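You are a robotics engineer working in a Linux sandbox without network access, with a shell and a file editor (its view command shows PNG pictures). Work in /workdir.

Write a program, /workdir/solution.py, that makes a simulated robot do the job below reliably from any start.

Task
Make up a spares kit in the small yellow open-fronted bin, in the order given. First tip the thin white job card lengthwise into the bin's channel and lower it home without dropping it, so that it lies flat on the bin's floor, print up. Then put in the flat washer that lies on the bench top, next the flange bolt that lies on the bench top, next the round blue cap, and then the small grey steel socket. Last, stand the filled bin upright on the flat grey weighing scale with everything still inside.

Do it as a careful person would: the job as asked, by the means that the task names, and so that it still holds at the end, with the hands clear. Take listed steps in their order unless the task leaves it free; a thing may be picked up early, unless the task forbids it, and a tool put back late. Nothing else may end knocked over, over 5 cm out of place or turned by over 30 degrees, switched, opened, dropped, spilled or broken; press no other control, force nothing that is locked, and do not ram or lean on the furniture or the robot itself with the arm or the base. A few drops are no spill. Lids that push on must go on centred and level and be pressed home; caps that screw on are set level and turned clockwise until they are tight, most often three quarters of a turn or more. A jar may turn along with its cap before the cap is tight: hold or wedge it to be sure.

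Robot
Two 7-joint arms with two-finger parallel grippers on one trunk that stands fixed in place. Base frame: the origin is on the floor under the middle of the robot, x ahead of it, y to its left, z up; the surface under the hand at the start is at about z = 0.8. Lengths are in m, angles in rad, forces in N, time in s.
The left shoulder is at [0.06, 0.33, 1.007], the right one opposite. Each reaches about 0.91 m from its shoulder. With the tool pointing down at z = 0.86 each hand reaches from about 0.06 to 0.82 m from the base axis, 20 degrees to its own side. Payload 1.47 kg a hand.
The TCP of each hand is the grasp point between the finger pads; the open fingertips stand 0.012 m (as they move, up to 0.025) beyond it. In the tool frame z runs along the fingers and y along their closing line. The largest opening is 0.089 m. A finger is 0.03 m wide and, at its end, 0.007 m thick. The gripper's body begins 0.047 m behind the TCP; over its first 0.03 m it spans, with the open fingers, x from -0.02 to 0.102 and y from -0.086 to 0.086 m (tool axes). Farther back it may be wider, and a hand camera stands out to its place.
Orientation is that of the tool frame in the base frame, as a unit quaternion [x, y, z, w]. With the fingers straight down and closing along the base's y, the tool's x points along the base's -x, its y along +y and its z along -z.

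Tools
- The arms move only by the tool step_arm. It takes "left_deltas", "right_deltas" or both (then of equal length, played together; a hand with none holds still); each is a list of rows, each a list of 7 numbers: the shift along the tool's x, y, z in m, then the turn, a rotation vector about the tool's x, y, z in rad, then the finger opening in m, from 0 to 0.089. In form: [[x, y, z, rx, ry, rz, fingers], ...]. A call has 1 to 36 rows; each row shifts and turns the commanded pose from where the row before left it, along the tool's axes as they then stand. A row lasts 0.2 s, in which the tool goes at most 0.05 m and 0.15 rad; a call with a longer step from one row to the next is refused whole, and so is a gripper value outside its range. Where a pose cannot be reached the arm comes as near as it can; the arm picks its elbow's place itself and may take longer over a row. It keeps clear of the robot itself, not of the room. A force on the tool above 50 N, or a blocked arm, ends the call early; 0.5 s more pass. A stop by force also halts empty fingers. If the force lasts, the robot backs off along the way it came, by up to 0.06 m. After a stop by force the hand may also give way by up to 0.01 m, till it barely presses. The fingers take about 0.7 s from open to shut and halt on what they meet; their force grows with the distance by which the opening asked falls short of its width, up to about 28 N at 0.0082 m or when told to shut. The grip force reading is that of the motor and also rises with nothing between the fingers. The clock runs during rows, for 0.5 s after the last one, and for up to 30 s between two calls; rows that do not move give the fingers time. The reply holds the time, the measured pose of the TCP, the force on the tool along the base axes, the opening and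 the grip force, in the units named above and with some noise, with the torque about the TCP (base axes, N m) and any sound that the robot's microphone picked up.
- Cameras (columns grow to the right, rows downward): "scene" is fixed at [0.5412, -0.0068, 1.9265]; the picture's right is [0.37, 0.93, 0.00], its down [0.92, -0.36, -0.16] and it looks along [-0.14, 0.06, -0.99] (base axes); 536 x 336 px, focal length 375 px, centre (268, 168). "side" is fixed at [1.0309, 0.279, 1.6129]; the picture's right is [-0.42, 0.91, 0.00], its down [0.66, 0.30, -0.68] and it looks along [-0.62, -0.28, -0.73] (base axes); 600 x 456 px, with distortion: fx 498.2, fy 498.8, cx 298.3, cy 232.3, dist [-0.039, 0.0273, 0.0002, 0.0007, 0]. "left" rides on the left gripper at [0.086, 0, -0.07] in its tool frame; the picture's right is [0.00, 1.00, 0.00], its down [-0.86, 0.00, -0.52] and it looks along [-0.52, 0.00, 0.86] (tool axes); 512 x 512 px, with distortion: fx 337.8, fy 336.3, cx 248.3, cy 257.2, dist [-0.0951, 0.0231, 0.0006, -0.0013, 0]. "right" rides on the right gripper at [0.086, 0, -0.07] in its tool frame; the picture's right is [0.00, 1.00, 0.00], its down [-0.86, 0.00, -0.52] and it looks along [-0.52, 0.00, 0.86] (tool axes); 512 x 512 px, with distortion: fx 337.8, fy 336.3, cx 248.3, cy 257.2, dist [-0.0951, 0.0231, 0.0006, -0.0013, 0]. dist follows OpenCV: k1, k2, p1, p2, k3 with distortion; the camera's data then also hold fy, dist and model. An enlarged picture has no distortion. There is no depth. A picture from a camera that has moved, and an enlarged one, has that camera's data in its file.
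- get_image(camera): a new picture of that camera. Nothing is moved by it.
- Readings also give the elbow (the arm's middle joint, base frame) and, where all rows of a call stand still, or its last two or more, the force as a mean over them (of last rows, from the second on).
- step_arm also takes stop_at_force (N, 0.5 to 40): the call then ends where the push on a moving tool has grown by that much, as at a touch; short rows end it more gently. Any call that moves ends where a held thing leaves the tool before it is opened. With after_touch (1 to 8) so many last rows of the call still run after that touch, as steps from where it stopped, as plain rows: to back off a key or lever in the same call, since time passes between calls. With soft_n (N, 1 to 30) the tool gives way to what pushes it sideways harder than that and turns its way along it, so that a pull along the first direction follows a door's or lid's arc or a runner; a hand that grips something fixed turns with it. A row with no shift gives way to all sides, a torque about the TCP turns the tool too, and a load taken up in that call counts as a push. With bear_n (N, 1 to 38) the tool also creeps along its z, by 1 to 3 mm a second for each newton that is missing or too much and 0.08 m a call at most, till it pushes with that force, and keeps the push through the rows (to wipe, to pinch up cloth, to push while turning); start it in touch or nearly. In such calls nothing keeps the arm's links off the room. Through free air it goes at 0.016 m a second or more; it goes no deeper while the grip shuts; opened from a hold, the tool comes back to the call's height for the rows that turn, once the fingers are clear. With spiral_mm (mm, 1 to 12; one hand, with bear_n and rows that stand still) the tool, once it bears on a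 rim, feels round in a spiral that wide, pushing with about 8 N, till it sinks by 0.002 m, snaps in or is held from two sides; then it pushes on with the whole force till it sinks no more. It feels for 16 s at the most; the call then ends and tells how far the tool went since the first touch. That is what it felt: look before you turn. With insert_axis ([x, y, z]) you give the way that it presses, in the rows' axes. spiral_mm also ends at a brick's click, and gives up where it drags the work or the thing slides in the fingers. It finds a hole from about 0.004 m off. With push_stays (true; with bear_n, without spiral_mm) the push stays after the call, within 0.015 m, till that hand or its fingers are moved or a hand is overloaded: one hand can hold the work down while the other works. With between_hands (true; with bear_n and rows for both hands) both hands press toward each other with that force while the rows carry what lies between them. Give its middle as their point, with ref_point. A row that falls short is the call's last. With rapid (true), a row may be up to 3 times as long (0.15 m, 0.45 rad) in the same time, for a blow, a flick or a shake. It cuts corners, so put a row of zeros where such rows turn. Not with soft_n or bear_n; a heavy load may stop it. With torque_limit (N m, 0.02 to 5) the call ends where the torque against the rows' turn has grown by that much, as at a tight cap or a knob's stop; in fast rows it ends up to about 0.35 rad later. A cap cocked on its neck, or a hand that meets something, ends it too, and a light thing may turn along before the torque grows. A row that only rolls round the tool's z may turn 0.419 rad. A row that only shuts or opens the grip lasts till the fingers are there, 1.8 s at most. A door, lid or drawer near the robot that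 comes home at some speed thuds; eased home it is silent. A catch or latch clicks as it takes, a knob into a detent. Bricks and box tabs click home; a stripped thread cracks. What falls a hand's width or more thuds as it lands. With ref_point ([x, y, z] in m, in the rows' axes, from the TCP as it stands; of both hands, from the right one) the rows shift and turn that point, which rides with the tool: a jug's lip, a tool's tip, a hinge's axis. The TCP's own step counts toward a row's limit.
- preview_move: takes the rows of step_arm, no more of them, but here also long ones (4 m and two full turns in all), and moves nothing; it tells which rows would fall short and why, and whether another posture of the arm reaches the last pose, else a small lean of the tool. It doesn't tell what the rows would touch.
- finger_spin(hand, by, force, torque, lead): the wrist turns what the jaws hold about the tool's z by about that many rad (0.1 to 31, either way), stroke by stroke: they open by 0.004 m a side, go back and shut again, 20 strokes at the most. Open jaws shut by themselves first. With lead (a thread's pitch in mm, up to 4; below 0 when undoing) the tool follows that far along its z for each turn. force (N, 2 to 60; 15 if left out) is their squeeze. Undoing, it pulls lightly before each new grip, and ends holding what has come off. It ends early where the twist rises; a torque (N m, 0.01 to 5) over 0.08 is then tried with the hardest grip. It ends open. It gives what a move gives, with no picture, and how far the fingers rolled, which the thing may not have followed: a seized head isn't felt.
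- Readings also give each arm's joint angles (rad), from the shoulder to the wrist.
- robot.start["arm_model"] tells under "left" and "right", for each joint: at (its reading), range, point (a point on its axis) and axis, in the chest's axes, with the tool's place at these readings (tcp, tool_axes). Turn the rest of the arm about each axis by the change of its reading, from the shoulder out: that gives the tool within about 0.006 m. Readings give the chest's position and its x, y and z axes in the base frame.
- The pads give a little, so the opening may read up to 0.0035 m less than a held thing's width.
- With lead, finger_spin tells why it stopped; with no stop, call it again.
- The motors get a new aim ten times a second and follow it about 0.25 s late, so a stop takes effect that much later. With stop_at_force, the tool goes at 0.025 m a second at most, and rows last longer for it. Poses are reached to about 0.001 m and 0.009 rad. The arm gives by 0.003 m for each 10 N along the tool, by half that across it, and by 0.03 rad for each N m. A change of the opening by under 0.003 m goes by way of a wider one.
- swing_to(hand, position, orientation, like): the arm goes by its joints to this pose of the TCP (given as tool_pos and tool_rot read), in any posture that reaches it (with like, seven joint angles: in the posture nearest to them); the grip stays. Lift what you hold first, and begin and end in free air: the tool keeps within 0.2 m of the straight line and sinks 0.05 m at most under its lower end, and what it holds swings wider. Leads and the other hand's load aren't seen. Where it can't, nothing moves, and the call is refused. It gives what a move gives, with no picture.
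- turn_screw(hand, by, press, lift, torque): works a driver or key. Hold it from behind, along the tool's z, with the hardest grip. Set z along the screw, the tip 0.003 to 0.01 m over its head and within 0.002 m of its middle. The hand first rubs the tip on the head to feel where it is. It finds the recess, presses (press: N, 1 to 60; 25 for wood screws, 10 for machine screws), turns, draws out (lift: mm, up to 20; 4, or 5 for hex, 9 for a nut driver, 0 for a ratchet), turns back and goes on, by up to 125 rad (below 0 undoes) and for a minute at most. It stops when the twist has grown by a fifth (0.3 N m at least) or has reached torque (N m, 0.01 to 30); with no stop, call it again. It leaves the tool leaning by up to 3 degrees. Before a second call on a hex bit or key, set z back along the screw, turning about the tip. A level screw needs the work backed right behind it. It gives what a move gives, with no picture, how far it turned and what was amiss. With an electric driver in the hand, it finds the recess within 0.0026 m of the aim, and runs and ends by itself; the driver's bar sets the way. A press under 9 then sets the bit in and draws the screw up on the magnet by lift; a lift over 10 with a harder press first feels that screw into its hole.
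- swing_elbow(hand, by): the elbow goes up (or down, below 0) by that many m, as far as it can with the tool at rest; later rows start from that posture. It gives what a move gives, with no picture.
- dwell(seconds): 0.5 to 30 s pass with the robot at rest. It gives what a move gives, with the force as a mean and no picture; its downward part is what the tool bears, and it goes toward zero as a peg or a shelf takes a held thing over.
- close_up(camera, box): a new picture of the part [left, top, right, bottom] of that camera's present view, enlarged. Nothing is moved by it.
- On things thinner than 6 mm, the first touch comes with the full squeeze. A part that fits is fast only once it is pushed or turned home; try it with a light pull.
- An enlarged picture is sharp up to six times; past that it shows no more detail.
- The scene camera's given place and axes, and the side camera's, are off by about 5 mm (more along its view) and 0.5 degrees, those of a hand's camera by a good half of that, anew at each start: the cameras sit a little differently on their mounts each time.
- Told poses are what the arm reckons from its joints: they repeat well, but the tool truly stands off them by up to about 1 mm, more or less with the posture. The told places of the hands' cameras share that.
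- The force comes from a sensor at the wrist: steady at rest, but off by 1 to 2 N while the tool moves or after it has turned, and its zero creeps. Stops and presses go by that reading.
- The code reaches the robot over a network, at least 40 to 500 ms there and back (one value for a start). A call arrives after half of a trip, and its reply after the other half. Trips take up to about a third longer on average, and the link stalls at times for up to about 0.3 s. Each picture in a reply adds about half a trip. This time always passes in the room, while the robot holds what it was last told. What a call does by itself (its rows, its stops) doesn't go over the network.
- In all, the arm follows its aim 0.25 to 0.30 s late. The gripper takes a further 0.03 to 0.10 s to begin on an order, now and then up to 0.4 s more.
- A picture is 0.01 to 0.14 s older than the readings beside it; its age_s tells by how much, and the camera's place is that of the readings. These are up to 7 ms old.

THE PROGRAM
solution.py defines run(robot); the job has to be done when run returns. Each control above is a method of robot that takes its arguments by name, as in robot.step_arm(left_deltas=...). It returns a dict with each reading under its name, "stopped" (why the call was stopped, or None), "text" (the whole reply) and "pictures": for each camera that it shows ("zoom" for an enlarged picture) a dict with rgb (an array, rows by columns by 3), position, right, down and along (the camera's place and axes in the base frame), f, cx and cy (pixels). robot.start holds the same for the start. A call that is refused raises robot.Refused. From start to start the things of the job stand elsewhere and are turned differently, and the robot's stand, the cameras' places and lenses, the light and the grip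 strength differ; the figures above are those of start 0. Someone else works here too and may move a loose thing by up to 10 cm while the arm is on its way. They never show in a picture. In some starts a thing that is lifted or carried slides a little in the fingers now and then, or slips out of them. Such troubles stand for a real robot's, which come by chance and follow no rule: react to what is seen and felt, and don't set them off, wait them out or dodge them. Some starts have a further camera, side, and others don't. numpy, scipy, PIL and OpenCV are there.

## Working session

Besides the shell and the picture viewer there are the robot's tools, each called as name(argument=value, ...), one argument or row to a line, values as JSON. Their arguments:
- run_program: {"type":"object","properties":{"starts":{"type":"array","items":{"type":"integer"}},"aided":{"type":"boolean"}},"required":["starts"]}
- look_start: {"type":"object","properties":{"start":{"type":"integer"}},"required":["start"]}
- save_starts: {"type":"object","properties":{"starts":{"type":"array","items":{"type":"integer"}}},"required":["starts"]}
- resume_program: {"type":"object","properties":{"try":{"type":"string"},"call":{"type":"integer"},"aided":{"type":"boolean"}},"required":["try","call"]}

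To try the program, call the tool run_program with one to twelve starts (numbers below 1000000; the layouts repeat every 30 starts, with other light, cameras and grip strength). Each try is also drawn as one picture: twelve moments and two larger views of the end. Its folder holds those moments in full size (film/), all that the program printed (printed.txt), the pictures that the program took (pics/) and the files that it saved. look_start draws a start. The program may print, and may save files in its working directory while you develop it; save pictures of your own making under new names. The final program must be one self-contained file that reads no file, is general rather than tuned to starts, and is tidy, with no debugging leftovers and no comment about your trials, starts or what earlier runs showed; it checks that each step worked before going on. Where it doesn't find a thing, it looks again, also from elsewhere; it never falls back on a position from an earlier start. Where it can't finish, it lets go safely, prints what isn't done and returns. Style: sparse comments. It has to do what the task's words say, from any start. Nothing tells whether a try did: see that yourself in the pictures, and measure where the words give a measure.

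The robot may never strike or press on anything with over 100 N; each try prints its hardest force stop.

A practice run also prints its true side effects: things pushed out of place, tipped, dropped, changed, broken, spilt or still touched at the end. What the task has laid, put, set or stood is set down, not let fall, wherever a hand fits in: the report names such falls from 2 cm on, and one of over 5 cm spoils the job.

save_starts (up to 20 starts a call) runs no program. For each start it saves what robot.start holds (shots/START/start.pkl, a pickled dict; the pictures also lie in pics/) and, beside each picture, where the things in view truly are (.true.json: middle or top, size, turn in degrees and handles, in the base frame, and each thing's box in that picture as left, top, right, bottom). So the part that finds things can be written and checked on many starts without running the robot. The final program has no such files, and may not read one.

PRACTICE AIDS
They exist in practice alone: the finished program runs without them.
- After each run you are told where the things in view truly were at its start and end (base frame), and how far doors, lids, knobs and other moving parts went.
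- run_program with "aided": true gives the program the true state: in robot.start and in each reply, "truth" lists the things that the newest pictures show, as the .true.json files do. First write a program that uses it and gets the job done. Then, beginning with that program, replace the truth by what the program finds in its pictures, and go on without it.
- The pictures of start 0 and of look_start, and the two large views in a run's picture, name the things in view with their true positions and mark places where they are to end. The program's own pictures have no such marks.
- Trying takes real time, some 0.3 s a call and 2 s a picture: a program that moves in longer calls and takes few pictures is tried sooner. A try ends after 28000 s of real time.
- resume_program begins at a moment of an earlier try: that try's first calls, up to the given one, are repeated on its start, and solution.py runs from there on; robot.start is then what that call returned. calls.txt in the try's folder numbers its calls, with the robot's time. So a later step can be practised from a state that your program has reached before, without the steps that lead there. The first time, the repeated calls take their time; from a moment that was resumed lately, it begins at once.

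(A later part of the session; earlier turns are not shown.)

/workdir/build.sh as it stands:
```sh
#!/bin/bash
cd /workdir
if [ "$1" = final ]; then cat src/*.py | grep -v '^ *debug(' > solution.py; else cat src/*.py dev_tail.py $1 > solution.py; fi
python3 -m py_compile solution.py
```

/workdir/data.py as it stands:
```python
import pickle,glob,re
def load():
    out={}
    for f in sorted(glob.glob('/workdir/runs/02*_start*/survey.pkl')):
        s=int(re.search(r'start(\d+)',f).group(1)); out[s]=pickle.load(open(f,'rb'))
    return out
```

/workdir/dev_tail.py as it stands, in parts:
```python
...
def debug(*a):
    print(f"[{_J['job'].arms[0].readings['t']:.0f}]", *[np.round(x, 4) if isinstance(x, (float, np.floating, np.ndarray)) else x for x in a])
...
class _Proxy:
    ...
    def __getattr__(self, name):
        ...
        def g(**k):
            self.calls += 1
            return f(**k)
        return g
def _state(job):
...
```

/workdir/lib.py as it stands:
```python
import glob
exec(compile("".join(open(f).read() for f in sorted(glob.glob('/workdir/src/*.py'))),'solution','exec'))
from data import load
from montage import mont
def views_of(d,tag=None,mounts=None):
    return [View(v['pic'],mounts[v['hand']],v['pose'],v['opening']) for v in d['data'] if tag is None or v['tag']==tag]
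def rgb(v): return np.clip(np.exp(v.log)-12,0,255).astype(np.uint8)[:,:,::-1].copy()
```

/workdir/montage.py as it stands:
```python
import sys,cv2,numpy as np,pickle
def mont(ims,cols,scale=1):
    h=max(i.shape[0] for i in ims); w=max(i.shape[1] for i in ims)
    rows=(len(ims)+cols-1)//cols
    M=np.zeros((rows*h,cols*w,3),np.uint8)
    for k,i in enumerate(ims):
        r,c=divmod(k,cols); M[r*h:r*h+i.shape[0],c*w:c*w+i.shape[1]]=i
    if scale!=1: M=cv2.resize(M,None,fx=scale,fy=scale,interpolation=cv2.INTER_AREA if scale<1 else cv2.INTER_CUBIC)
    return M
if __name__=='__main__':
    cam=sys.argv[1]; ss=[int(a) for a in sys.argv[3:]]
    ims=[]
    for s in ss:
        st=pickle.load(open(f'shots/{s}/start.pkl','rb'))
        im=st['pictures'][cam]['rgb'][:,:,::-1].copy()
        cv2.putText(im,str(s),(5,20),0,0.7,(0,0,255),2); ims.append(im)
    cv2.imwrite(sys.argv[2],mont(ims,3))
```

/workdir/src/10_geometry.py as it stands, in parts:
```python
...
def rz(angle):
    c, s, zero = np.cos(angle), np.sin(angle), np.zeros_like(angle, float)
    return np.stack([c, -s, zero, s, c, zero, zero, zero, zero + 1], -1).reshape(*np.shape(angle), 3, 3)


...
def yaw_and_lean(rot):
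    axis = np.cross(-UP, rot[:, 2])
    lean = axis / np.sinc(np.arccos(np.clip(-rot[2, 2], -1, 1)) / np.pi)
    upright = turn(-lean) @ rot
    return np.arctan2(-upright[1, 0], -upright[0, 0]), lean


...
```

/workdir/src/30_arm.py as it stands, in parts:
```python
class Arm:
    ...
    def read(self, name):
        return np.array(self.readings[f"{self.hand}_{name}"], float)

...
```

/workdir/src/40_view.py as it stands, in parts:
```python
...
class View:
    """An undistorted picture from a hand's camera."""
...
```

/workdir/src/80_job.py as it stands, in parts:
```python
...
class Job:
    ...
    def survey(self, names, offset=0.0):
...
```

View /workdir/runs/025_start49/film.png

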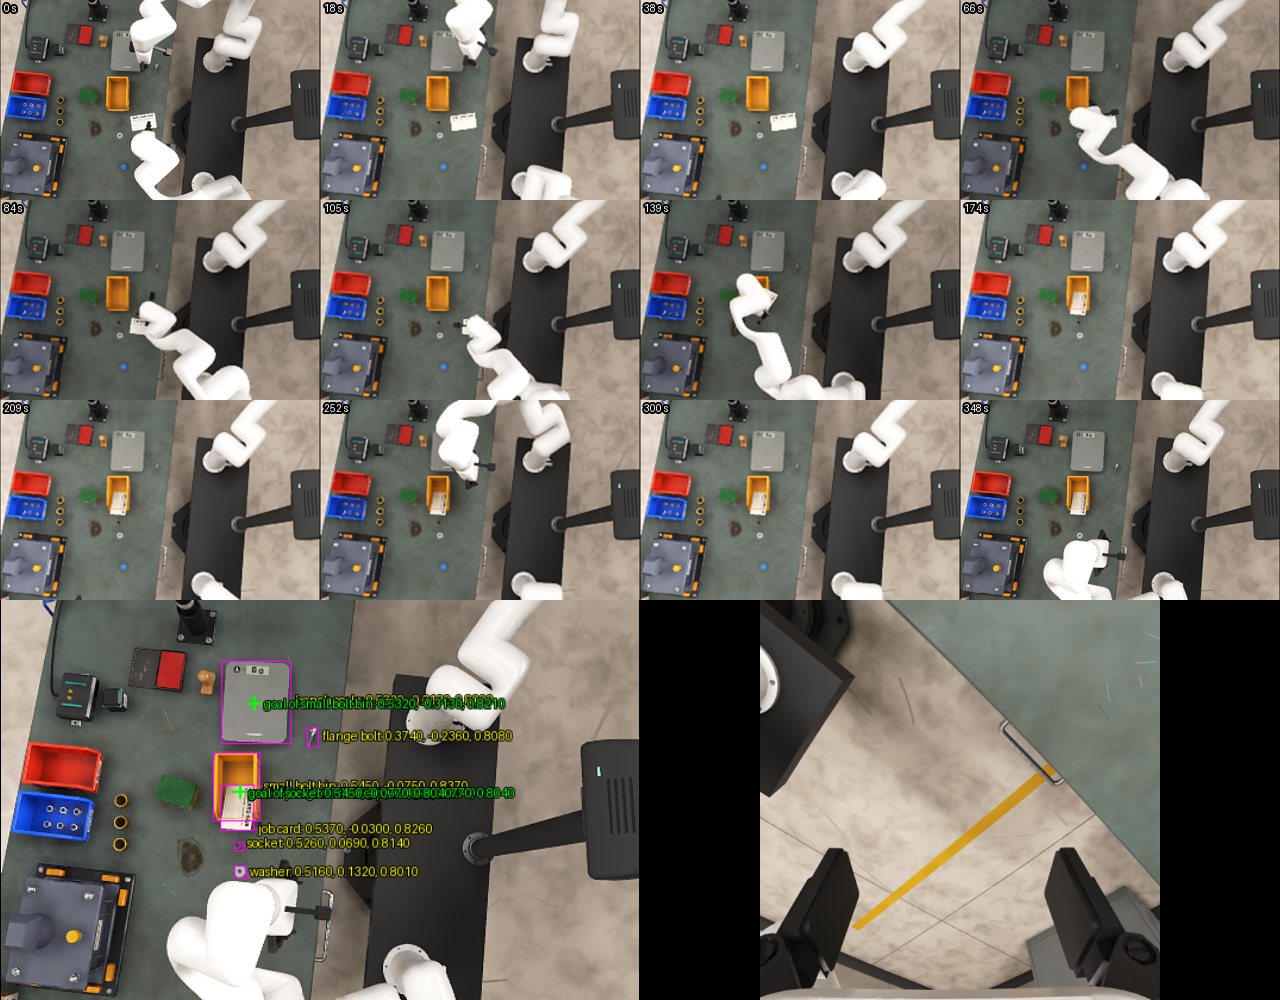

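```bash
cd /workdir; python3 - <<'EOF'
p='/workdir/dev_tail.py'; s=open(p).read()
s=s.replace('''            self.calls += 1
            return f(**k)
''','''            try: out = f(**k)
            except self.Refused as e:
                debug("REFUSED", name, str(e)[:200]); raise
            self.calls += 1
            if name != "get_image":
                h = k.get("hand") or [x[:-7] for x in k if x.endswith("_deltas")][0]
                rot = Rotation.from_quat(out[h + "_tool_rot"]).as_matrix()
                print(self.calls, f"{out['t']:.0f}", name[:8], h[0], len(k.get(h + "_deltas", [])), np.round(out[h + "_tool_pos"], 4), f"y{np.degrees(yaw_and_lean(rot)[0]):.0f}", np.round(out[h + "_joint angles"], 2), np.round(out[h + "_contact_force"], 1), out[h + "_grip_width"], out[h + "_grip_force"], {a: b for a, b in k.items() if a in ("bear_n", "stop_at_force")} or "", (out["stopped"] or "")[:60], "".join(l for l in out["text"].split("\\n") if "sound" in l or "heard" in l), file=open("log.txt", "a"))
            return out
''')
open(p,'w').write(s)
EOF
python3 -c "
import pickle;s=pickle.load(open('runs/020_start49/survey.pkl','rb'))['start'];print(s['arm_model']['left']['range'], s['arm_model']['right']['range']); print(s.keys()); print(s['text'][:1500])"; ./build.sh
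```

```text
[[-3.05433, 3.05433], [-2.02458, 2.05949], [-3.05433, 3.05433], [-0.05236, 3.15905], [-3.05433, 3.05433], [-1.65806, 3.10669], [-3.05433, 3.05433]] [[-3.05433, 3.05433], [-2.02458, 2.05949], [-3.05433, 3.05433], [-0.05236, 3.15905], [-3.05433, 3.05433], [-1.65806, 3.10669], [-3.05433, 3.05433]]
dict_keys(['stopped', 'text', 't', 'left_tool_pos', 'left_tool_rot', 'left_contact_force', 'left_wrist_torque', 'left_grip_width', 'left_grip_force', 'left_joint angles', 'left_elbow', 'right_tool_pos', 'right_tool_rot', 'right_contact_force', 'right_wrist_torque', 'right_grip_width', 'right_grip_force', 'right_joint angles', 'right_elbow', 'chest position', 'chest axes', 'truth', 'arm_model'])
t: 0.0
left_tool_pos: [0.3601, 0.1553, 1.1086]
left_tool_rot: [0.0, 1.0, -0.001, 0.001]
left_contact_force: [0.0, 0.0, 0.0]
left_wrist_torque: [0.0, 0.0, 0.0]
left_grip_width: 0.0888
left_grip_force: 0.1
left_joint angles: [1.098, -0.489, -0.419, 2.049, -0.192, 1.541, -2.414]
left_elbow: [0.0359, 0.4239, 1.288]
right_tool_pos: [0.412, -0.2105, 1.0877]
right_tool_rot: [0.0, 1.0, 0.0, 0.0]
right_contact_force: [0.0, 0.0, 0.0]
right_wrist_torque: [0.0, 0.0, 0.0]
right_grip_width: 0.0888
right_grip_force: 0.0
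right_joint angles: [1.456, -0.606, -0.813, 2.03, -0.428, 1.559, -2.396]
right_elbow: [0.082, -0.471, 1.268]
chest position: [-0.0, -0.0001, 1.007]
chest axes: [[1.0, -0.0002, 0.0], [0.0002, 1.0, 0.0], [0.0, 0.0, 1.0]]
```

run_program(
  starts=[49,33,44],
  aided=true,
)

```text
start 49: the program ran to its end; ended at 352 s after 148 calls; force stops 0; side effects: none; picture: runs/026_start49/film.png
truly, at the start (base frame, m): job card middle [0.405, 0.049, 0.8], turned -165.0 degrees; small bolt bin top [0.547, -0.074, 0.804], turned -174.0 degrees; washer middle [0.516, 0.132, 0.801], turned 51.0 degrees; flange bolt middle [0.374, -0.236, 0.808], turned 165.0 degrees; new breather cap middle [0.475, 0.282, 0.808], turned 34.0 degrees; socket middle [0.526, 0.069, 0.814], turned -74.0 degrees; small bolt bin middle [0.547, -0.072, 0.837], turned -174.0 degrees; bench scale middle [0.532, -0.313, 0.809], turned 4.0 degrees; bench scale tare button middle [0.593, -0.395, 0.819], slid to -0.0 (shut 0.0, open 0.002); rubber stamp middle [0.666, -0.35, 0.839], turned -90.0 degrees; sponge middle [0.7, -0.05, 0.816]; main battery pack middle [0.72, -0.51, 1.112], turned -90.0 degrees; cordless pulse nutrunner middle [0.72, -0.51, 0.979], turned -90.0 degrees
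truly, at the end (base frame, m): job card middle [0.536, -0.032, 0.825], turned 95.0 degrees; small bolt bin top [0.545, -0.078, 0.804], turned -173.0 degrees; washer middle [0.516, 0.132, 0.801], turned 51.0 degrees; flange bolt middle [0.374, -0.236, 0.808], turned 165.0 degrees; new breather cap middle [0.475, 0.282, 0.808], turned 34.0 degrees; socket middle [0.526, 0.069, 0.814], turned -74.0 degrees; small bolt bin middle [0.545, -0.076, 0.837], turned -173.0 degrees; bench scale middle [0.532, -0.313, 0.809], turned 4.0 degrees
truly, parts that move: bench scale tare button slides from 0 (shut) to 2 (open) mm: -0 at the start, -0 to -0 on the way, -0 at the end; left bench drawer slides from 0 (shut) to 380 (open) mm: 0 at the start, 0 to 0 on the way, 0 at the end
[52] @ 26 put_card
[69] spot card  [0.405 0.05  0.265] 0.89 err [0 1] 0d
[89] turn_card left 1 -0.2649 [0.4022 0.0745 0.    ]
[92] spot card  [0.4   0.076 0.095] 0.92 err [ 0 -1] 0d
[112] drag_card left [0.3305 0.0765 0.0949]
[114] spot card  [0.338 0.075 0.094] 0.94 err [1 0] 0d
[146] REFUSED swing_to it found no way there; nothing moved
[146] swing left [0.5355 0.0243 1.04  ] [ 3.061 -1.021 -1.635  1.223 -1.141  2.005  2.702]
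Trying again: the left hand can't get where it should.
[157] @ 63 put_card
[160] spot card NO [ 0.331  0.083 -1.501] 0.0 err [-205  115] -1d
[160] spot card NO [ 0.444  0.025 -0.454] 0.0 err [-92  57] 59d
[172] spot card NO [ 0.515  0.104 -1.222] 0.0 err [-21 136] 15d
[226] spot card NO [ 0.54  -0.031 -1.513] 0.02 err [4 1] -2d
[290] spot bin NO [ 0.579 -0.105  1.698] 0.23 err [ 34 -27] -90d
[290] spot card NO [ 0.544 -0.028 -1.575] 0.11 err [8 4] -5d
[352] spot bin NO [ 0.577 -0.106  4.83 ] 0.23 err [ 32 -28] 90d
[352] spot card NO [ 0.539 -0.029 -1.473] 0.21 err [3 3] 1d
Stopped: can't find the bin or the card. Not done: the card, the washer, the bolt, the cap, the socket, weighing the bin.

start 33: the program ran to its end; ended at 433 s after 175 calls; force stops 0; side effects: none; picture: runs/026_start33/film.png
truly, at the start (base frame, m): job card middle [0.548, 0.384, 0.8], turned -110.0 degrees; small bolt bin top [0.62, 0.05, 0.804], turned 180.0 degrees; washer middle [0.527, 0.032, 0.801], turned 1.0 degrees; flange bolt middle [0.452, 0.11, 0.808], turned 127.0 degrees; new breather cap middle [0.52, 0.283, 0.808], turned 166.0 degrees; socket middle [0.529, 0.105, 0.814], turned 128.0 degrees; small bolt bin middle [0.62, 0.052, 0.837], turned 180.0 degrees; bench scale middle [0.464, -0.215, 0.809], turned 117.0 degrees; bench scale tare button middle [0.515, -0.127, 0.819], slid to -0.0 (shut 0.0, open 0.002)
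truly, at the end (base frame, m): job card middle [0.453, -0.216, 0.822], turned 13.0 degrees; small bolt bin top [0.464, -0.216, 0.822], turned 103.0 degrees; washer middle [0.504, -0.226, 0.823], turned 103.0 degrees; flange bolt middle [0.442, -0.205, 0.83], turned -175.0 degrees; new breather cap middle [0.493, -0.186, 0.83], turned -122.0 degrees; socket middle [0.473, -0.236, 0.836], turned 44.0 degrees; small bolt bin middle [0.466, -0.215, 0.855], turned 103.0 degrees; bench scale middle [0.464, -0.215, 0.809], turned 117.0 degrees; bench scale tare button middle [0.515, -0.127, 0.819], slid to -0.0 (shut 0.0, open 0.002); rubber stamp middle [0.73, -0.25, 0.839], turned -90.0 degrees; nutrunner trigger middle [0.744, -0.41, 1.003], slid to -0.0 (shut 0.0, open 0.004); cordless pulse nutrunner middle [0.77, -0.41, 0.979], turned -90.0 degrees; sponge middle [0.75, 0.05, 0.816]; main battery pack middle [0.77, -0.41, 1.112], turned -90.0 degrees; ink pad middle [0.87, -0.275, 0.808], turned -90.0 degrees
truly, parts that move: bench scale tare button slides from 0 (shut) to 2 (open) mm: -0 at the start, -0 to -0 on the way, -0 at the end; nutrunner trigger slides from 0 (shut) to 4 (open) mm: -0 at the start, -0 to -0 on the way, -0 at the end; left bench drawer slides from 0 (shut) to 380 (open) mm: 0 at the start, 0 to 0 on the way, 0 at the end
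[54] @ 26 put_card
[71] spot card  [0.547 0.382 1.212] 0.94 err [-1 -2] -1d
[91] drag_card left [0.5255 0.4031 1.2121]
[94] spot card  [0.528 0.402 1.201] 0.91 err [ 0 -3] -0d
[114] turn_card left 1 -0.6007 [0.4836 0.437  0.6007]
[117] spot card  [0.491 0.441 0.591] 0.92 err [ 0 -2] -0d
[137] turn_card left 1 -0.591 [0.4744 0.4939 0.    ]
[140] spot card  [ 0.482  0.492 -0.008] 0.91 err [ 0 -2] -0d
[162] drag_card left [ 0.3795  0.4919 -0.0075]
[165] spot card  [ 0.39   0.494 -0.023] 0.97 err [ 0 -2] -0d
[188] bin from lay hover [0.6195 0.0499 3.1428] 0.78 [-0.0631  0.0004  0.009 ] [-0.0031 -0.0015 -0.0001]
[204] spot bin  [0.619 0.05  3.14 ] 0.79 err [-1  0] -0d
[204] card in bin [ 0.0022  0.019  -0.0051  0.3195] 1.0
[235] spot bin  [0.62  0.049 3.138] 0.91 err [0 0] -0d
[235] card in bin [ 0.003   0.0767 -0.0017  0.0037] 1.0
[235] @ 88 put_part washer
[238] spot washer  [0.526 0.03  0.   ] 0.75 err [-1 -2]
[264] washer held 0.026
[269]   ~ washer [0.527, 0.032, 0.801] -> [0.618, 0.046, 0.982] 44.0 12
[269] spot bin  [0.618 0.049 3.138] 0.91 err [-2  0] -0d
[281] washer set at 0.0007
[286] @ 108 put_part bolt
[290]   ~ washer [0.618, 0.046, 0.982] -> [0.639, 0.085, 0.805] -180.0 0
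[290] spot bolt  [0.45  0.107 0.611] 0.92 err [-2 -3] 178d
[305] bolt held 0.0192
[309]   ~ bolt [0.452, 0.11, 0.808] -> [0.632, 0.05, 0.991] 92.0 10
[309] spot bin  [0.62  0.048 3.139] 0.91 err [ 0 -1] -0d
[322] bolt set at 0.005
[327] @ 126 put_part cap
[330]   ~ bolt [0.632, 0.05, 0.991] -> [0.605, 0.032, 0.812] -89.0 1
[330] spot cap  [0.519 0.281 0.   ] 0.98 err [-1 -2]
[342] cap held 0.0276
[347]   ~ cap [0.52, 0.283, 0.808] -> [0.62, 0.049, 0.987] -179.0 11
[347] spot bin  [0.619 0.047 3.136] 0.89 err [-1  0] -0d
[360] cap set at -0.0006
[365] @ 144 put_part socket
[367]   ~ cap [0.62, 0.049, 0.987] -> [0.598, 0.082, 0.812] -45.0 0
[367] spot socket  [0.529 0.103 0.   ] 0.75 err [ 0 -2]
[380] socket held 0.0172
[384]   ~ socket [0.529, 0.105, 0.814] -> [0.623, 0.045, 0.983] 95.0 10
[384] spot bin  [0.62  0.047 3.137] 0.93 err [0 0] -0d
[393] socket set at -0.0004
[398] @ 162 weigh
[402]   ~ socket [0.623, 0.045, 0.983] -> [0.642, 0.051, 0.818] 120.0 0
[402] spot scale  [ 0.463 -0.216  2.025] 0.65 err [-1 -1] -1d
[406] spot bin  [0.62  0.047 3.138] 0.93 err [0 0] -0d
[433] carry_bin left [ 0.4628 -0.2165  1.7977]

start 44: the program ran to its end; ended at 571 s after 213 calls; force stops 0; side effects: none; picture: runs/026_start44/film.png
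truly, at the start (base frame, m): job card middle [0.392, 0.428, 0.8], turned 89.0 degrees; small bolt bin top [0.45, 0.155, 0.804], turned -88.0 degrees; washer middle [0.472, 0.261, 0.801], turned 160.0 degrees; flange bolt middle [0.61, 0.065, 0.808], turned -124.0 degrees; new breather cap middle [0.507, 0.458, 0.808], turned 170.0 degrees; socket middle [0.685, 0.077, 0.814], turned -89.0 degrees; small bolt bin middle [0.448, 0.155, 0.837], turned -88.0 degrees; bench scale middle [0.46, -0.16, 0.809], turned 163.0 degrees; bench scale tare button middle [0.432, -0.062, 0.819], slid to -0.0 (shut 0.0, open 0.002); rubber stamp middle [0.63, -0.187, 0.839], turned -90.0 degrees; sponge middle [0.7, -0.05, 0.816]
truly, at the end (base frame, m): job card middle [0.466, -0.15, 0.822], turned 61.0 degrees; small bolt bin top [0.46, -0.158, 0.822], turned -29.0 degrees; washer middle [0.424, -0.182, 0.823], turned -149.0 degrees; flange bolt middle [0.478, -0.153, 0.83], turned -119.0 degrees; new breather cap middle [0.461, -0.201, 0.83], turned -82.0 degrees; socket middle [0.44, -0.153, 0.836], turned 152.0 degrees; small bolt bin middle [0.459, -0.16, 0.855], turned -29.0 degrees; bench scale middle [0.46, -0.16, 0.809], turned 163.0 degrees; rubber stamp middle [0.63, -0.187, 0.839], turned -90.0 degrees; bench scale tare button middle [0.432, -0.062, 0.819], slid to -0.0 (shut 0.0, open 0.002); sponge middle [0.7, -0.05, 0.816]; ink pad middle [0.77, -0.212, 0.808], turned -90.0 degrees; cordless pulse nutrunner middle [0.72, -0.51, 0.979], turned -90.0 degrees; spare battery pack middle [0.86, -0.107, 0.829], turned -82.0 degrees; bronze bush middle [0.836, -0.01, 0.815], turned -90.0 degrees; bronze bush middle [0.828, 0.045, 0.815], turned -90.0 degrees
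truly, parts that move: bench scale tare button slides from 0 (shut) to 2 (open) mm: -0 at the start, -0 to -0 on the way, -0 at the end; left bench drawer slides from 0 (shut) to 380 (open) mm: 0 at the start, 0 to 0 on the way, 0 at the end
 [0.396 0.375 0.083] 0.9 err [-1  1] -0d
[205] drag_card left [0.3295 0.5546 0.0828]
[208] spot card  [0.367 0.462 0.067] 0.9 err [0 0] -0d
[229] drag_card left [0.3295 0.5419 0.0674]
[232] spot card  [0.332 0.539 0.069] 0.91 err [-1  0] -0d
[260] bin from lay hover [0.4487 0.1558 4.7509] 0.7551 [-0.0642 -0.0002  0.0075] [-0.0003 -0.0036 -0.0073]
[279] spot bin  [0.448 0.156 4.746] 0.85 err [-2  1] -0d
[279] card in bin [ 0.0009  0.0194 -0.0055  0.3273] 0.99
[320] spot bin  [0.449 0.155 4.747] 0.95 err [-2  0] 0d
[320] card in bin [ 0.0012  0.0761  0.0027 -0.0072] 0.9783
[320] @ 106 put_part washer
[324] spot washer  [0.472 0.26  0.   ] 0.83 err [ 0 -1]
[340] swing right [ 0.25 -0.62  1.12] [-0.939 -0.424 -0.038  2.014 -0.014  1.553 -1.714]
[365] washer held 0.0259
[369]   ~ washer [0.472, 0.261, 0.801] -> [0.45, 0.158, 0.983] 128.0 12
[369] spot bin  [0.448 0.156 4.746] 0.95 err [-3  1] -0d
[380] washer set at 0.0002
[386] @ 136 put_part bolt
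[389]   ~ washer [0.45, 0.158, 0.983] -> [0.413, 0.174, 0.805] 152.0 0
[389] spot bolt  [0.61  0.065 5.672] 0.97 err [0 0] -1d
[406] bolt held 0.0101
[411]   ~ bolt [0.61, 0.065, 0.808] -> [0.458, 0.156, 0.991] -90.0 12
[411] spot bin  [0.448 0.155 4.746] 0.61 err [-3  0] -0d
[423] bolt set at 0.0001
[430] @ 154 put_part cap
[434]   ~ bolt [0.458, 0.156, 0.991] -> [0.467, 0.143, 0.812] -178.0 1
[434] spot cap  [0.507 0.458 0.   ] 0.98 err [0 0]
[447] cap held 0.0273
[453]   ~ cap [0.507, 0.458, 0.808] -> [0.45, 0.156, 0.986] 148.0 11
[453] spot bin  [0.451 0.155 4.748] 0.92 err [-3  0] 0d
[464] cap set at -0.0004
[470] @ 171 put_part socket
[474]   ~ cap [0.45, 0.156, 0.986] -> [0.418, 0.133, 0.812] -141.0 0
[474] spot socket  [0.685 0.078 0.   ] 0.68 err [0 1]
[487] socket held 0.0095
Trying again: the fingers missed the socket.
[490] @ 181 put_part socket
[493]   ~ socket [0.685, 0.077, 0.814] -> [0.689, 0.137, 0.814] -97.0 0
[493] spot socket NO [0.682 0.082 0.   ] 0.23 err [ -7 -55]
[493] spot socket  [0.689 0.138 0.   ] 0.82 err [0 1]
[498] spot socket  [0.689 0.137 0.   ] 0.75 err [0 0]
[510] socket held 0.0171
[515]   ~ socket [0.689, 0.137, 0.814] -> [0.452, 0.152, 0.982] -89.0 11
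[515] spot bin  [0.451 0.155 4.748] 0.91 err [-3  0] 0d
[529] socket set at 0.0009
[535] @ 200 weigh
[539]   ~ socket [0.452, 0.152, 0.982] -> [0.448, 0.176, 0.818] 93.0 0
[539] spot scale  [ 0.46  -0.159  2.862] 0.65 err [0 1] 1d
[544] spot bin  [0.451 0.155 4.747] 1.0 err [-3  0] -0d
[571] carry_bin left [ 0.4598 -0.159   5.777 ]
```

```bash
cd /workdir; head -60 runs/026_start49/log.txt | cut -c1-130; head -22 runs/026_start44/printed.txt
```

```text
1 5 step_arm l 20 [0.2493 0.6201 1.121 ] y138 [ 0.14 -0.68 -0.74  1.98 -0.44  1.68 -1.27] [ 0.1  0.3 -0.3] 0.0888 0.0   
2 6 step_arm r 1 [ 0.412  -0.2105  1.0877] y-0 [ 1.46 -0.61 -0.81  2.03 -0.43  1.56 -2.4 ] [0.2 0.2 0. ] 0.0888 0.1   
3 10 step_arm r 16 [0.4703 0.0191 1.1275] y-90 [ 1.38  0.1  -0.84  1.56  0.34  1.36 -1.06] [ 0.3 -0.1  0.9] 0.0888 0.1   
5 12 step_arm r 8 [ 0.4505 -0.1817  1.1477] y-90 [ 1.31 -0.44 -0.85  1.84 -0.07  1.46 -1.07] [ 0.   0.2 -0.3] 0.0888 0.1   
7 14 step_arm r 8 [ 0.4199 -0.3824  1.1483] y-90 [ 1.1  -0.72 -0.92  1.83 -0.26  1.69 -1.32] [ 0.2 -0.1  0.5] 0.0888 0.0   
9 18 step_arm r 14 [ 0.3582 -0.2204  1.1073] y-20 [ 1.59 -0.72 -0.91  1.94 -0.28  1.81 -1.99] [0.  0.1 0.2] 0.0888 0.1   
11 25 step_arm r 27 [ 0.5589 -0.1002  1.1064] y180 [ 1.23  0.04 -0.76  1.7  -0.11  1.15  0.51] [0.3 0.2 0.7] 0.0888 0.0   
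13 30 step_arm r 20 [ 0.2511 -0.6198  1.1232] y-137 [ 0.84 -1.2  -0.76  1.9  -0.86  2.13 -0.78] [0.  0.  0.1] 0.0888 0.0   
14 30 step_arm l 1 [0.2497 0.6202 1.1207] y138 [ 0.14 -0.68 -0.74  1.99 -0.44  1.68 -1.27] [ 0.4  0.4 -0.4] 0.0888 0.0   
15 33 step_arm l 11 [0.45   0.5012 1.1271] y90 [ 0.87 -0.2  -1.28  1.63  0.09  1.68 -1.96] [ 0.3  0.5 -0.4] 0.0888 0.0   
17 38 step_arm l 17 [0.599  0.4501 1.1081] y-180 [ 0.74  0.04 -1.01  1.7   0.13  1.13 -0.3 ] [ 0.1  0.7 -0.3] 0.0888 0.1   
19 41 step_arm l 11 [0.5773 0.1499 1.1072] y180 [ 0.95  0.01 -0.58  1.72 -0.12  1.13  0.41] [ 0.4  0.6 -0.3] 0.0888 0.1   
21 45 step_arm l 17 [0.4706 0.2827 1.1273] y90 [ 1.14 -0.43 -0.94  1.84 -0.05  1.5  -1.33] [ 0.1  0.5 -0.2] 0.0888 0.1   
23 48 step_arm l 9 [0.4701 0.0601 1.1278] y90 [ 1.3  -0.1  -0.79  1.72  0.19  1.35 -1.09] [ 0.3  0.3 -0.1] 0.0888 0.0   
25 52 step_arm l 14 [0.3576 0.2719 1.1082] y20 [ 1.35 -0.67 -0.86  1.95 -0.24  1.84 -2.18] [0.  0.3 0. ] 0.0888 0.1   
27 69 step_arm l 10 [0.4134 0.0524 0.9769] y22 [ 1.69  0.03 -1.11  1.98  0.19  1.27 -2.24] [-0.1  0.5 -0.4] 0.0888 0.0   
29 72 step_arm l 1 [0.4134 0.0525 0.9769] y22 [ 1.69  0.03 -1.11  1.98  0.19  1.26 -2.24] [ 0.1  0.5 -0.3] 0.0432 0.0   
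30 75 step_arm l 15 [ 0.3906 -0.0148  0.9256] y108 [ 1.9   0.16 -1.13  2.08  0.18  1.   -0.59] [ 0.1  0.5 -0.4] 0.0432 0.0   
31 80 step_arm l 20 [ 0.391  -0.015   0.8274] y108 [ 1.73  0.39 -0.95  2.17  0.45  0.8  -0.78] [0.1 0.2 0.1] 0.0432 0.0 {'stop_at_
32 82 step_arm l 8 [ 0.3922 -0.0155  0.8242] y108 [ 1.74  0.41 -0.96  2.17  0.48  0.78 -0.8 ] [ 0.  -0.2  0.3] 0.0432 0.8 {'stop_a
33 86 step_arm l 15 [0.3695 0.0216 0.824 ] y90 [ 1.78  0.23 -1.    2.34  0.3   0.7  -1.01] [ 0.7 -1.5  3.4] 0.0432 0.8 {'bear_n': 
34 87 step_arm l 5 [0.3694 0.0216 0.8433] y90 [ 1.82  0.16 -1.04  2.33  0.21  0.74 -0.94] [ 0.  -0.1 -0.4] 0.0432 0.0   
35 89 step_arm l 5 [0.3693 0.0223 0.9256] y90 [ 1.83 -0.12 -1.03  2.24 -0.12  0.97 -0.69] [ 0.  -0.3 -0.3] 0.0432 0.1   
36 92 step_arm l 8 [0.3992 0.0815 0.9776] y112 [ 1.6  -0.49 -0.91  2.34 -0.36  0.97 -0.28] [-0.2  0.  -0.1] 0.0432 0.0   
38 94 step_arm l 1 [0.3992 0.0813 0.9776] y112 [ 1.6  -0.48 -0.91  2.34 -0.36  0.97 -0.28] [-0.2  0.1 -0.3] 0.0301 0.0   
39 97 step_arm l 13 [0.4028 0.0766 0.9244] y-180 [ 1.47 -0.14 -0.81  2.27 -0.12  0.96  0.73] [ 0.1 -0.1 -0.1] 0.0301 0.0   
40 102 step_arm l 20 [0.4018 0.076  0.8285] y-180 [ 1.43  0.12 -0.79  2.38  0.13  0.68  0.55] [0.  0.1 0. ] 0.0301 0.1 {'stop_at_f
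41 104 step_arm l 8 [0.4029 0.076  0.8256] y-180 [ 1.42  0.13 -0.78  2.38  0.14  0.68  0.54] [-0.2 -0.1  0.6] 0.0301 0.1 {'stop_at
42 109 step_arm l 22 [0.3356 0.0753 0.8252] y180 [ 1.46 -0.09 -0.72  2.58 -0.11  0.62  0.82] [ 3.9 -0.1  8.5] 0.0304 1.1 {'bear_n'
43 110 step_arm l 5 [0.3316 0.0773 0.8396] y180 [ 1.44 -0.15 -0.7   2.58 -0.15  0.68  0.86] [-0.1 -0.1  0.2] 0.0301 0.0   
44 112 step_arm l 5 [0.3314 0.0775 0.9261] y180 [ 1.4  -0.36 -0.62  2.46 -0.24  0.99  0.94] [-0.2 -0.2  0.2] 0.0301 0.2   
45 114 step_arm l 5 [0.3277 0.0758 0.9772] y180 [ 1.35 -0.5  -0.45  2.47 -0.43  1.05  1.13] [-0.1  0.   0.2] 0.0301 0.1   
47 116 step_arm l 1 [0.3277 0.0757 0.9772] y180 [ 1.35 -0.5  -0.45  2.47 -0.43  1.05  1.13] [-0.1  0.   0.1] 0.0888 0.0   
48 122 step_arm l 27 [0.2739 0.0683 0.9244] y5 [ 2.03 -0.8  -1.    2.52 -0.7   1.22 -1.57] [-0.3 -0.5  0.5] 0.0888 0.0   
49 128 step_arm l 24 [0.274  0.0691 0.8098] y6 [ 2.22 -0.6  -1.4   2.65 -0.87  0.82 -1.52] [-0.3  0.  -0.1] 0.0888 0.1 {'stop_at_f
50 130 step_arm l 4 [0.274  0.0691 0.8098] y6 [ 2.21 -0.6  -1.4   2.65 -0.87  0.82 -1.52] [-0.2  0.1  0.1] 0.0755 24.3   
51 131 step_arm l 4 [0.2743 0.0692 0.8219] y6 [ 2.17 -0.62 -1.34  2.64 -0.85  0.87 -1.53] [-0.1 -0.2  0. ] 0.0755 24.2   
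52 134 step_arm l 9 [0.4029 0.0684 0.9593] y6 [ 2.2  -0.69 -1.3   2.14 -0.69  1.3  -1.85] [-0.3  0.1  0. ] 0.0755 24.9   
54 142 step_arm l 36 [0.5253 0.0279 0.9699] y-105 [ 3.06 -0.84 -1.88  1.32 -0.91  1.81  2.39] [-0.1  0.3 -0.2] 0.0755 24.4   
55 143 step_arm l 4 [0.5326 0.0281 0.9693] y-91 [ 3.06 -1.04 -1.64  1.24 -1.15  1.99  2.7 ] [-0.1  0.3  0. ] 0.0755 25.1   
56 144 step_arm l 4 [0.5332 0.0281 0.9744] y-90 [ 3.06 -1.04 -1.64  1.24 -1.14  2.    2.7 ] [ 0.   0.3 -0.3] 0.0755 24.5   
57 145 step_arm l 4 [0.533  0.0289 0.9782] y-90 [ 3.06 -1.03 -1.64  1.23 -1.14  2.    2.7 ] [ 0.   0.1 -0.1] 0.0755 24.9   
58 146 step_arm l 4 [0.5342 0.0308 0.9831] y-90 [ 3.06 -1.02 -1.64  1.22 -1.14  2.    2.7 ] [0.  0.4 0. ] 0.0755 24.5   
59 147 step_arm l 3 [0.5338 0.0305 0.982 ] y-89 [ 3.06 -1.04 -1.61  1.22 -1.17  2.02  2.72] [-0.3  0.1 -0.3] 0.0755 24.3   
60 148 step_arm l 3 [0.5341 0.0293 0.9747] y-86 [ 3.06 -1.04 -1.62  1.23 -1.17  2.01  2.78] [0.2 0.4 0.1] 0.0755 24.6   
61 154 step_arm l 33 [0.5329 0.0295 0.8458] y-86 [ 2.98 -1.18 -1.73  1.46 -1.24  1.78  2.88] [-0.2  0.3  0.7] 0.076 24.0 {'stop_at
62 156 step_arm l 1 [0.5329 0.0295 0.8458] y-87 [ 2.98 -1.18 -1.73  1.46 -1.24  1.78  2.88] [-0.1  0.   0. ] 0.0888 0.1   
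63 157 step_arm l 6 [0.5324 0.0291 0.9597] y-86 [ 3.04 -1.03 -1.66  1.29 -1.13  1.95  2.79] [ 0.1  0.1 -0.2] 0.0888 0.0   
64 160 step_arm l 8 [0.3381 0.0676 0.9777] y-90 [ 2.35 -0.74 -1.19  2.13 -0.72  1.59  2.99] [ 0.   0.3 -0.1] 0.0888 0.0   
66 166 step_arm l 22 [0.3495 0.0692 1.0657] y157 [ 2.35 -1.15 -0.87  2.15 -1.    1.77  1.18] [-0.1  0.4 -0.3] 0.0888 0.2   
68 172 step_arm l 20 [0.3375 0.0879 1.0649] y-90 [ 2.13 -0.59 -0.98  1.97 -0.55  1.72  2.82] [ 0.1  0.3 -0.1] 0.0888 0.0   
70 177 step_arm l 21 [0.2472 0.6193 1.1209] y138 [ 1.65 -1.67 -0.24  1.77 -1.16  2.88 -0.21] [ 0.   0.4 -0.3] 0.0888 0.1   
71 178 step_arm r 1 [ 0.2507 -0.6199  1.1229] y-137 [ 0.85 -1.21 -0.76  1.89 -0.87  2.14 -0.78] [0.  0.2 0.6] 0.0888 0.1   
72 184 step_arm r 22 [0.4693 0.019  1.1283] y-90 [ 2.48 -0.32 -1.65  1.57 -0.12  1.32 -0.76] [ 0.1 -0.1  0.2] 0.0888 0.0   
74 186 step_arm r 8 [ 0.4502 -0.1824  1.1477] y-90 [ 1.61 -0.63 -0.97  1.82 -0.28  1.51 -0.89] [-0.3  0.3  0.3] 0.0888 0.1   
76 189 step_arm r 8 [ 0.4193 -0.3813  1.1476] y-90 [ 1.32 -0.93 -0.92  1.82 -0.45  1.78 -1.12] [-0.1  0.   0.1] 0.0888 0.0   
78 192 step_arm r 14 [ 0.3576 -0.2206  1.1077] y-20 [ 1.83 -0.95 -0.93  1.92 -0.44  1.91 -1.77] [ 0.1  0.  -0.1] 0.0888 0.0   
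80 199 step_arm r 28 [ 0.559 -0.1    1.107] y180 [ 1.51  0.06 -1.05  1.7  -0.08  1.15  0.48] [0.1 0.3 0.2] 0.0888 0.0   
82 204 step_arm r 20 [ 0.2507 -0.6209  1.123 ] y-137 [ 0.96 -1.31 -0.71  1.87 -0.93  2.24 -0.7 ] [-0.2 -0.1  0. ] 0.0888 0.1   
83 205 step_arm l 1 [0.2477 0.619  1.1214] y138 [ 1.65 -1.67 -0.24  1.77 -1.16  2.88 -0.21] [ 0.   0.5 -0.1] 0.0888 0.2   
[60] @ 26 put_card
[78] spot card  [ 0.392  0.428 -1.589] 0.87 err [0 0] -0d
[100] drag_card left [ 0.4217  0.4282 -1.5885]
[103] spot card  [0.42  0.428 1.547] 0.87 err [0 0] -0d
[124] drag_card left [0.4408 0.4072 1.5468]
[127] spot card  [0.44 0.41 1.55] 0.86 err [0 1] -0d
[154] turn_card left 1 -0.7752 [0.3739 0.438  0.7752]
[156] spot card  [0.377 0.443 0.776] 0.91 err [-1  0] 0d
[180] turn_card left -1 -0.7759 [0.4044 0.3768 0.    ]
[182] spot card  [0.396 0.375 0.083] 0.9 err [-1  1] -0d
[205] drag_card left [0.3295 0.5546 0.0828]
[208] spot card  [0.367 0.462 0.067] 0.9 err [0 0] -0d
[229] drag_card left [0.3295 0.5419 0.0674]
[232] spot card  [0.332 0.539 0.069] 0.91 err [-1  0] -0d
[260] bin from lay hover [0.4487 0.1558 4.7509] 0.7551 [-0.0642 -0.0002  0.0075] [-0.0003 -0.0036 -0.0073]
[279] spot bin  [0.448 0.156 4.746] 0.85 err [-2  1] -0d
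[279] card in bin [ 0.0009  0.0194 -0.0055  0.3273] 0.99
[320] spot bin  [0.449 0.155 4.747] 0.95 err [-2  0] 0d
[320] card in bin [ 0.0012  0.0761  0.0027 -0.0072] 0.9783
[320] @ 106 put_part washer
[324] spot washer  [0.472 0.26  0.   ] 0.83 err [ 0 -1]
[340] swing right [ 0.25 -0.62  1.12] [-0.939 -0.424 -0.038  2.014 -0.014  1.553 -1.714]
```

```bash
cd /workdir; cat >> lib.py <<'EOF'
import pickle, os
def looks(run):
    L = pickle.load(open(f'/workdir/runs/{run}/looks.pkl','rb'))
    fs = [f for f in sorted(glob.glob(f'/workdir/runs/{run}/pics/*.png')) if not os.path.basename(f).startswith('000')]
    import json
    P = [np.array(json.load(open(f[:-4]+'.json'))['position']) for f in fs]
    k = 0
    for l in L:
        while np.abs(P[k]-np.array(l['pic']['position'])).max() > 2e-4: k += 1
        l['file'] = fs[k]; k += 1
    return L
def view(l):
    return View(dict(l['pic'], rgb=cv2.imread(l['file'])[:,:,::-1]), l['mount'], l['pose'], l['opening'])
def true_pose(l, name):
    t = l['truth'][name]; c = np.array(t['centre'][:2]); yaw = np.radians(t['yaw'])
    if name == 'bin': c = c + rz(yaw)[:2,:2] @ [0,0.002]
    return np.r_[c, yaw + (name=='bolt')*np.pi/2]
EOF
cat > sl.py <<'EOF'
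# show looks: python3 sl.py run cols scale call...
import sys
from lib import *
L = looks(sys.argv[1]); want = [int(a) for a in sys.argv[4:]]
ims = []
for l in L:
    if any(abs(l['calls']-w) == 0 for w in want):
        im = cv2.imread(l['file']); cv2.putText(im, str(l['calls']), (5,20), 0, 0.7, (0,0,255), 2); ims.append(im)
print([l['calls'] for l in L])
if ims: cv2.imwrite('/workdir/v/a.png', mont(ims, int(sys.argv[2]), float(sys.argv[3])))
EOF
python3 sl.py 026_start44 3 0.8; python3 sl.py 026_start33 3 0.8
```

```text
[4, 6, 8, 10, 12, 16, 18, 20, 22, 24, 26, 28, 37, 45, 54, 62, 71, 79, 86, 88, 95, 106, 108, 129, 138, 147, 156, 164, 173, 183, 185, 193, 202, 204]
[4, 6, 8, 10, 12, 16, 18, 20, 22, 24, 26, 28, 37, 46, 54, 63, 70, 72, 79, 88, 90, 101, 110, 119, 128, 137, 146, 155, 164, 166]
```

```bash
cd /workdir; python3 sl.py 026_start44 4 0.7 86 88 95 106 129 147 164 204 >/dev/null; cp v/a.png v/b.png; python3 sl.py 026_start33 4 0.7 72 79 110 166 > /dev/null; python3 -c "
import cv2,numpy as np
cv2.imwrite('v/a.png',np.vstack([cv2.imread('v/b.png'),cv2.imread('v/a.png')]))"
```

```text
(no output)
```

View /workdir/v/a.png

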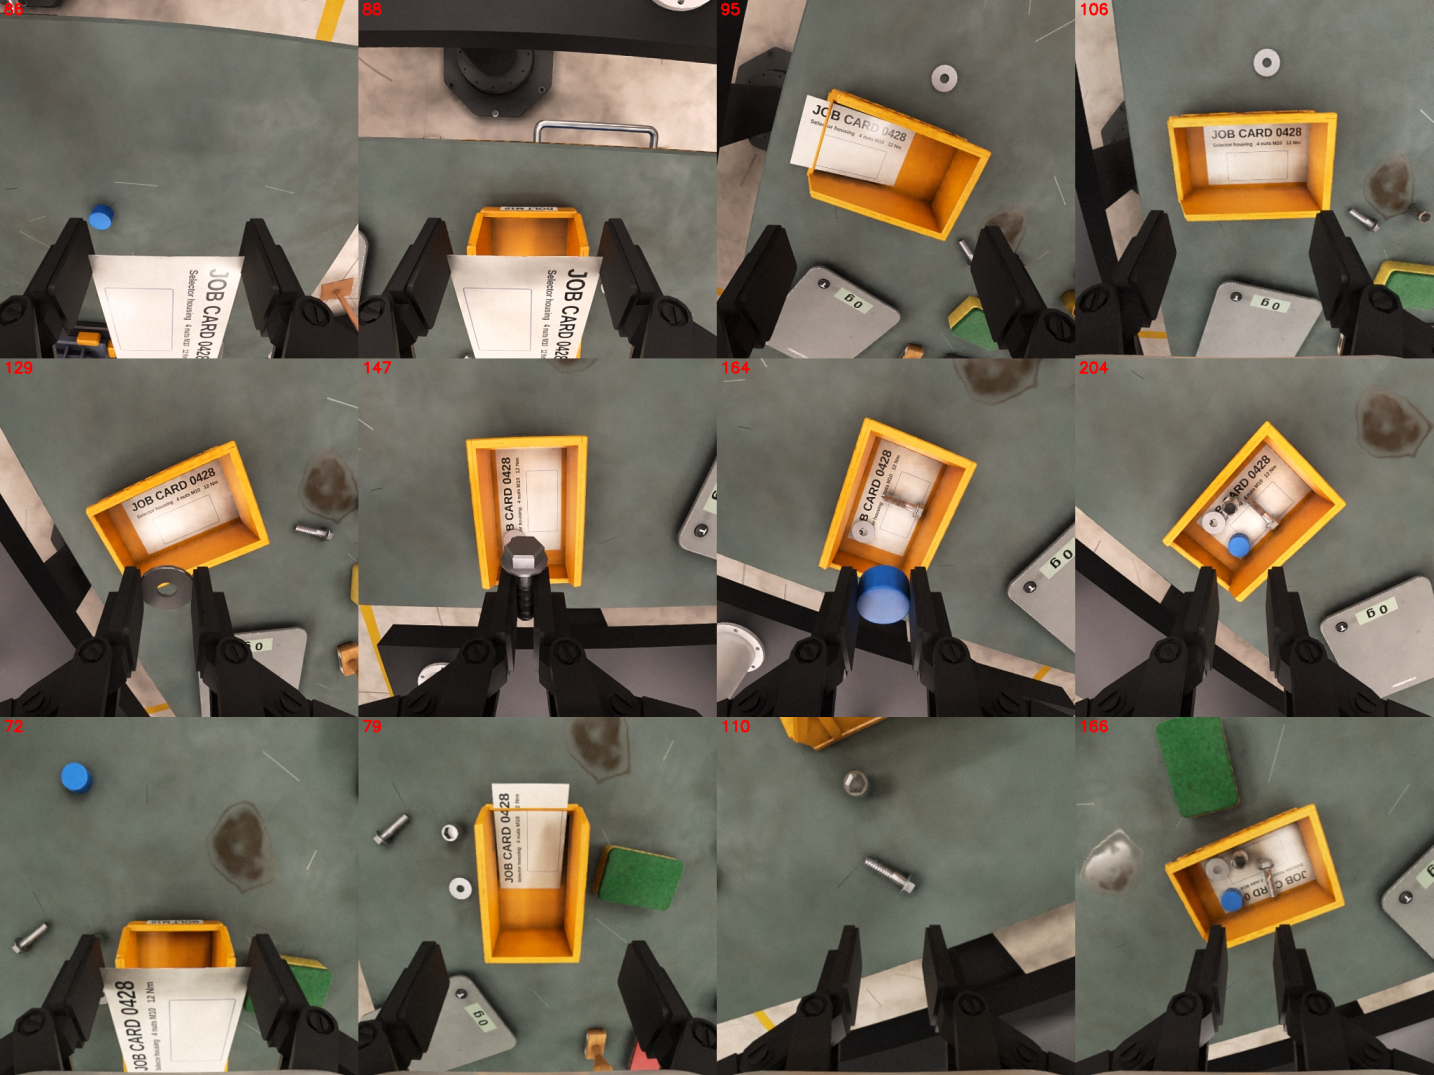

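```bash
cd /workdir; awk '$1>=111 && $1<=126' runs/026_start33/log.txt | cut -c1-60,95-220; echo; awk '$1>=166' runs/026_start33/log.txt | cut -c1-220;  echo; awk '$1>=80 && $1<=88' runs/026_start33/log.txt | cut -c1-220
```

```text
111 292 step_arm l 1 [0.4304 0.1167 0.9248] y158 [ 2.55  0.40.5 0.5 0. ] 0.0247 0.0   
112 295 step_arm l 11 [0.4432 0.102  0.9256] y-145 [ 2.09  0 [-0.2  0.2  0.2] 0.0247 0.1   
113 300 step_arm l 20 [0.4434 0.1023 0.8294] y-145 [ 1.82  0 [ 0.2 -0.1 -0.3] 0.0247 0.1 {'stop_at_force': 5.0}  
114 302 step_arm l 10 [0.4434 0.1022 0.8251] y-145 [ 1.81  0 [-0.2  0.1  0.7] 0.0247 0.1 {'stop_at_force': 2.0} stopped in row 7 (left hand): the force on the tool changed  
115 303 step_arm l 1 [0.4434 0.102  0.8261] y-145 [ 1.82  0.[-0.3  0.   0.4] 0.0247 0.0   
116 305 step_arm l 3 [0.4434 0.102  0.8261] y-145 [ 1.82  0.[-0.2  0.   0.6] 0.0192 28.2   
117 306 step_arm l 3 [0.4429 0.1023 0.8365] y-145 [ 1.85  0.[0.  0.2 0. ] 0.0192 27.7   
118 309 step_arm l 12 [0.617  0.0485 1.0071] y180 [ 1.29  0.[-0.2  0.4 -0.4] 0.0192 27.7   
120 316 step_arm l 27 [0.615  0.0322 0.9254] y-0 [ 0.8   0.6 4.  -2.3  0.8] 0.0192 27.8   
121 320 step_arm l 17 [0.6151 0.0319 0.8416] y-0 [ 0.78  0.7-0.4  0.3 -0.3] 0.0192 27.9 {'stop_at_force': 5.0}  
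122 322 step_arm l 16 [0.6153 0.0316 0.8354] y-0 [ 0.8   0.7-0.2 -0.4 -0.5] 0.0192 27.8 {'stop_at_force': 2.0} stopped in row 7 (left hand): the force on the tool changed  
123 323 step_arm l 1 [0.6155 0.0318 0.8358] y-0 [ 0.8   0.720.2 -0.1 -0.6] 0.0192 27.7   
124 324 step_arm l 2 [0.6157 0.0318 0.8367] y-0 [ 0.8   0.720.1  0.1 -0.2] 0.0276 0.0   
125 326 step_arm l 4 [0.6152 0.0319 0.8565] y-0 [ 0.8   0.7 0.4  0.2 -0.2] 0.0276 0.1   
126 327 step_arm l 4 [0.6155 0.0325 0.9238] y-0 [ 0.78  0.630.1  0.3 -0.6] 0.0276 0.0   

167 408 step_arm l 1 [0.6186 0.0472 1.0074] y157 [ 1.19  0.55 -0.96  1.48  0.49  1.16 -0.21] [ 0.   0.2 -0.6] 0.0304 0.1   
168 412 step_arm l 18 [0.5734 0.0465 0.9316] y-90 [ 1.37  0.81 -1.24  1.54  0.78  1.36  1.62] [ 1.2 -0.7  0. ] 0.0304 0.2   
169 415 step_arm l 12 [0.5742 0.0465 0.8715] y-90 [ 1.35  0.86 -1.17  1.62  0.83  1.24  1.58] [-0.3 -0.2  0.5] 0.0304 0.1 {'stop_at_force': 5.0}  
170 417 step_arm l 2 [0.5734 0.0456 0.8716] y-90 [ 1.35  0.86 -1.17  1.62  0.83  1.24  1.58] [-0.3 -0.3  0.1] 0.0039 26.1   
171 420 step_arm l 12 [0.5732 0.0464 0.9415] y-90 [ 1.37  0.79 -1.25  1.53  0.76  1.36  1.62] [ 0.2 -0.2 -2.3] 0.0039 26.2   
172 423 step_arm l 12 [ 0.4523 -0.171   0.9419] y-167 [ 1.46  0.8  -0.92  1.23  0.62  1.39  0.82] [-1.6  0.7 -2. ] 0.0039 26.3   
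173 430 step_arm l 32 [ 0.4521 -0.1711  0.8899] y-167 [ 1.49  0.85 -0.91  1.33  0.67  1.28  0.79] [ 0.1 -0.3 -1.7] 0.0039 26.2 {'stop_at_force': 4.5} stopped in row 29 (left hand): the force on the tool changed 
174 431 step_arm l 2 [ 0.4523 -0.1712  0.8899] y-167 [ 1.49  0.85 -0.91  1.33  0.67  1.28  0.79] [ 0.2 -0.2  0. ] 0.0299 0.1   
175 433 step_arm l 5 [ 0.4527 -0.1715  0.9777] y-167 [ 1.43  0.78 -0.92  1.14  0.6   1.48  0.85] [-0.2  0.1 -0.4] 0.0299 0.1   

80 206 step_arm l 1 [0.6192 0.0506 1.0076] y-90 [ 0.36  0.7   0.34  0.95 -0.38  1.63  2.2 ] [ 0.  -0.5 -0.2] 0.0697 0.1   
81 211 step_arm l 22 [0.6195 0.1467 0.9312] y0 [-0.27  0.44  0.37  1.78  0.81  1.06  2.76] [ 2.4 -3.7  0.8] 0.0697 0.1   
82 214 step_arm l 12 [0.6193 0.1469 0.8719] y0 [-0.25  0.54  0.37  1.81  0.83  0.96  2.66] [ 0.3 -0.2  0.3] 0.0697 0.1 {'stop_at_force': 5.0}  
83 222 step_arm l 36 [0.6198 0.064  0.8726] y-0 [0.03 0.52 0.3  1.75 0.62 0.8  3.  ] [-0.3  0.4 -0.4] 0.0697 0.1 {'stop_at_force': 8.0}  
84 226 step_arm l 18 [0.6192 0.072  0.8312] y-0 [ 1.    0.76 -0.8   1.61  0.81  1.04  3.05] [0. 1. 0.] 0.0697 0.2 {'stop_at_force': 8.0}  
85 228 step_arm l 6 [0.6186 0.0726 0.8461] y-0 [ 1.01  0.74 -0.81  1.6   0.79  1.06  3.07] [ 0.3  1.1 -0.4] 0.0697 0.0   
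86 230 step_arm l 6 [0.6189 0.0724 0.9604] y-0 [ 1.17  0.8  -1.22  1.43  0.92  1.43  3.06] [ 0.2  1.2 -0.1] 0.0697 0.1   
87 235 step_arm l 18 [0.6198 0.0493 1.0065] y-90 [ 1.02  0.94 -1.15  0.9   0.65  1.73  1.76] [-2.9  3.4 -0.7] 0.0697 0.1   
```

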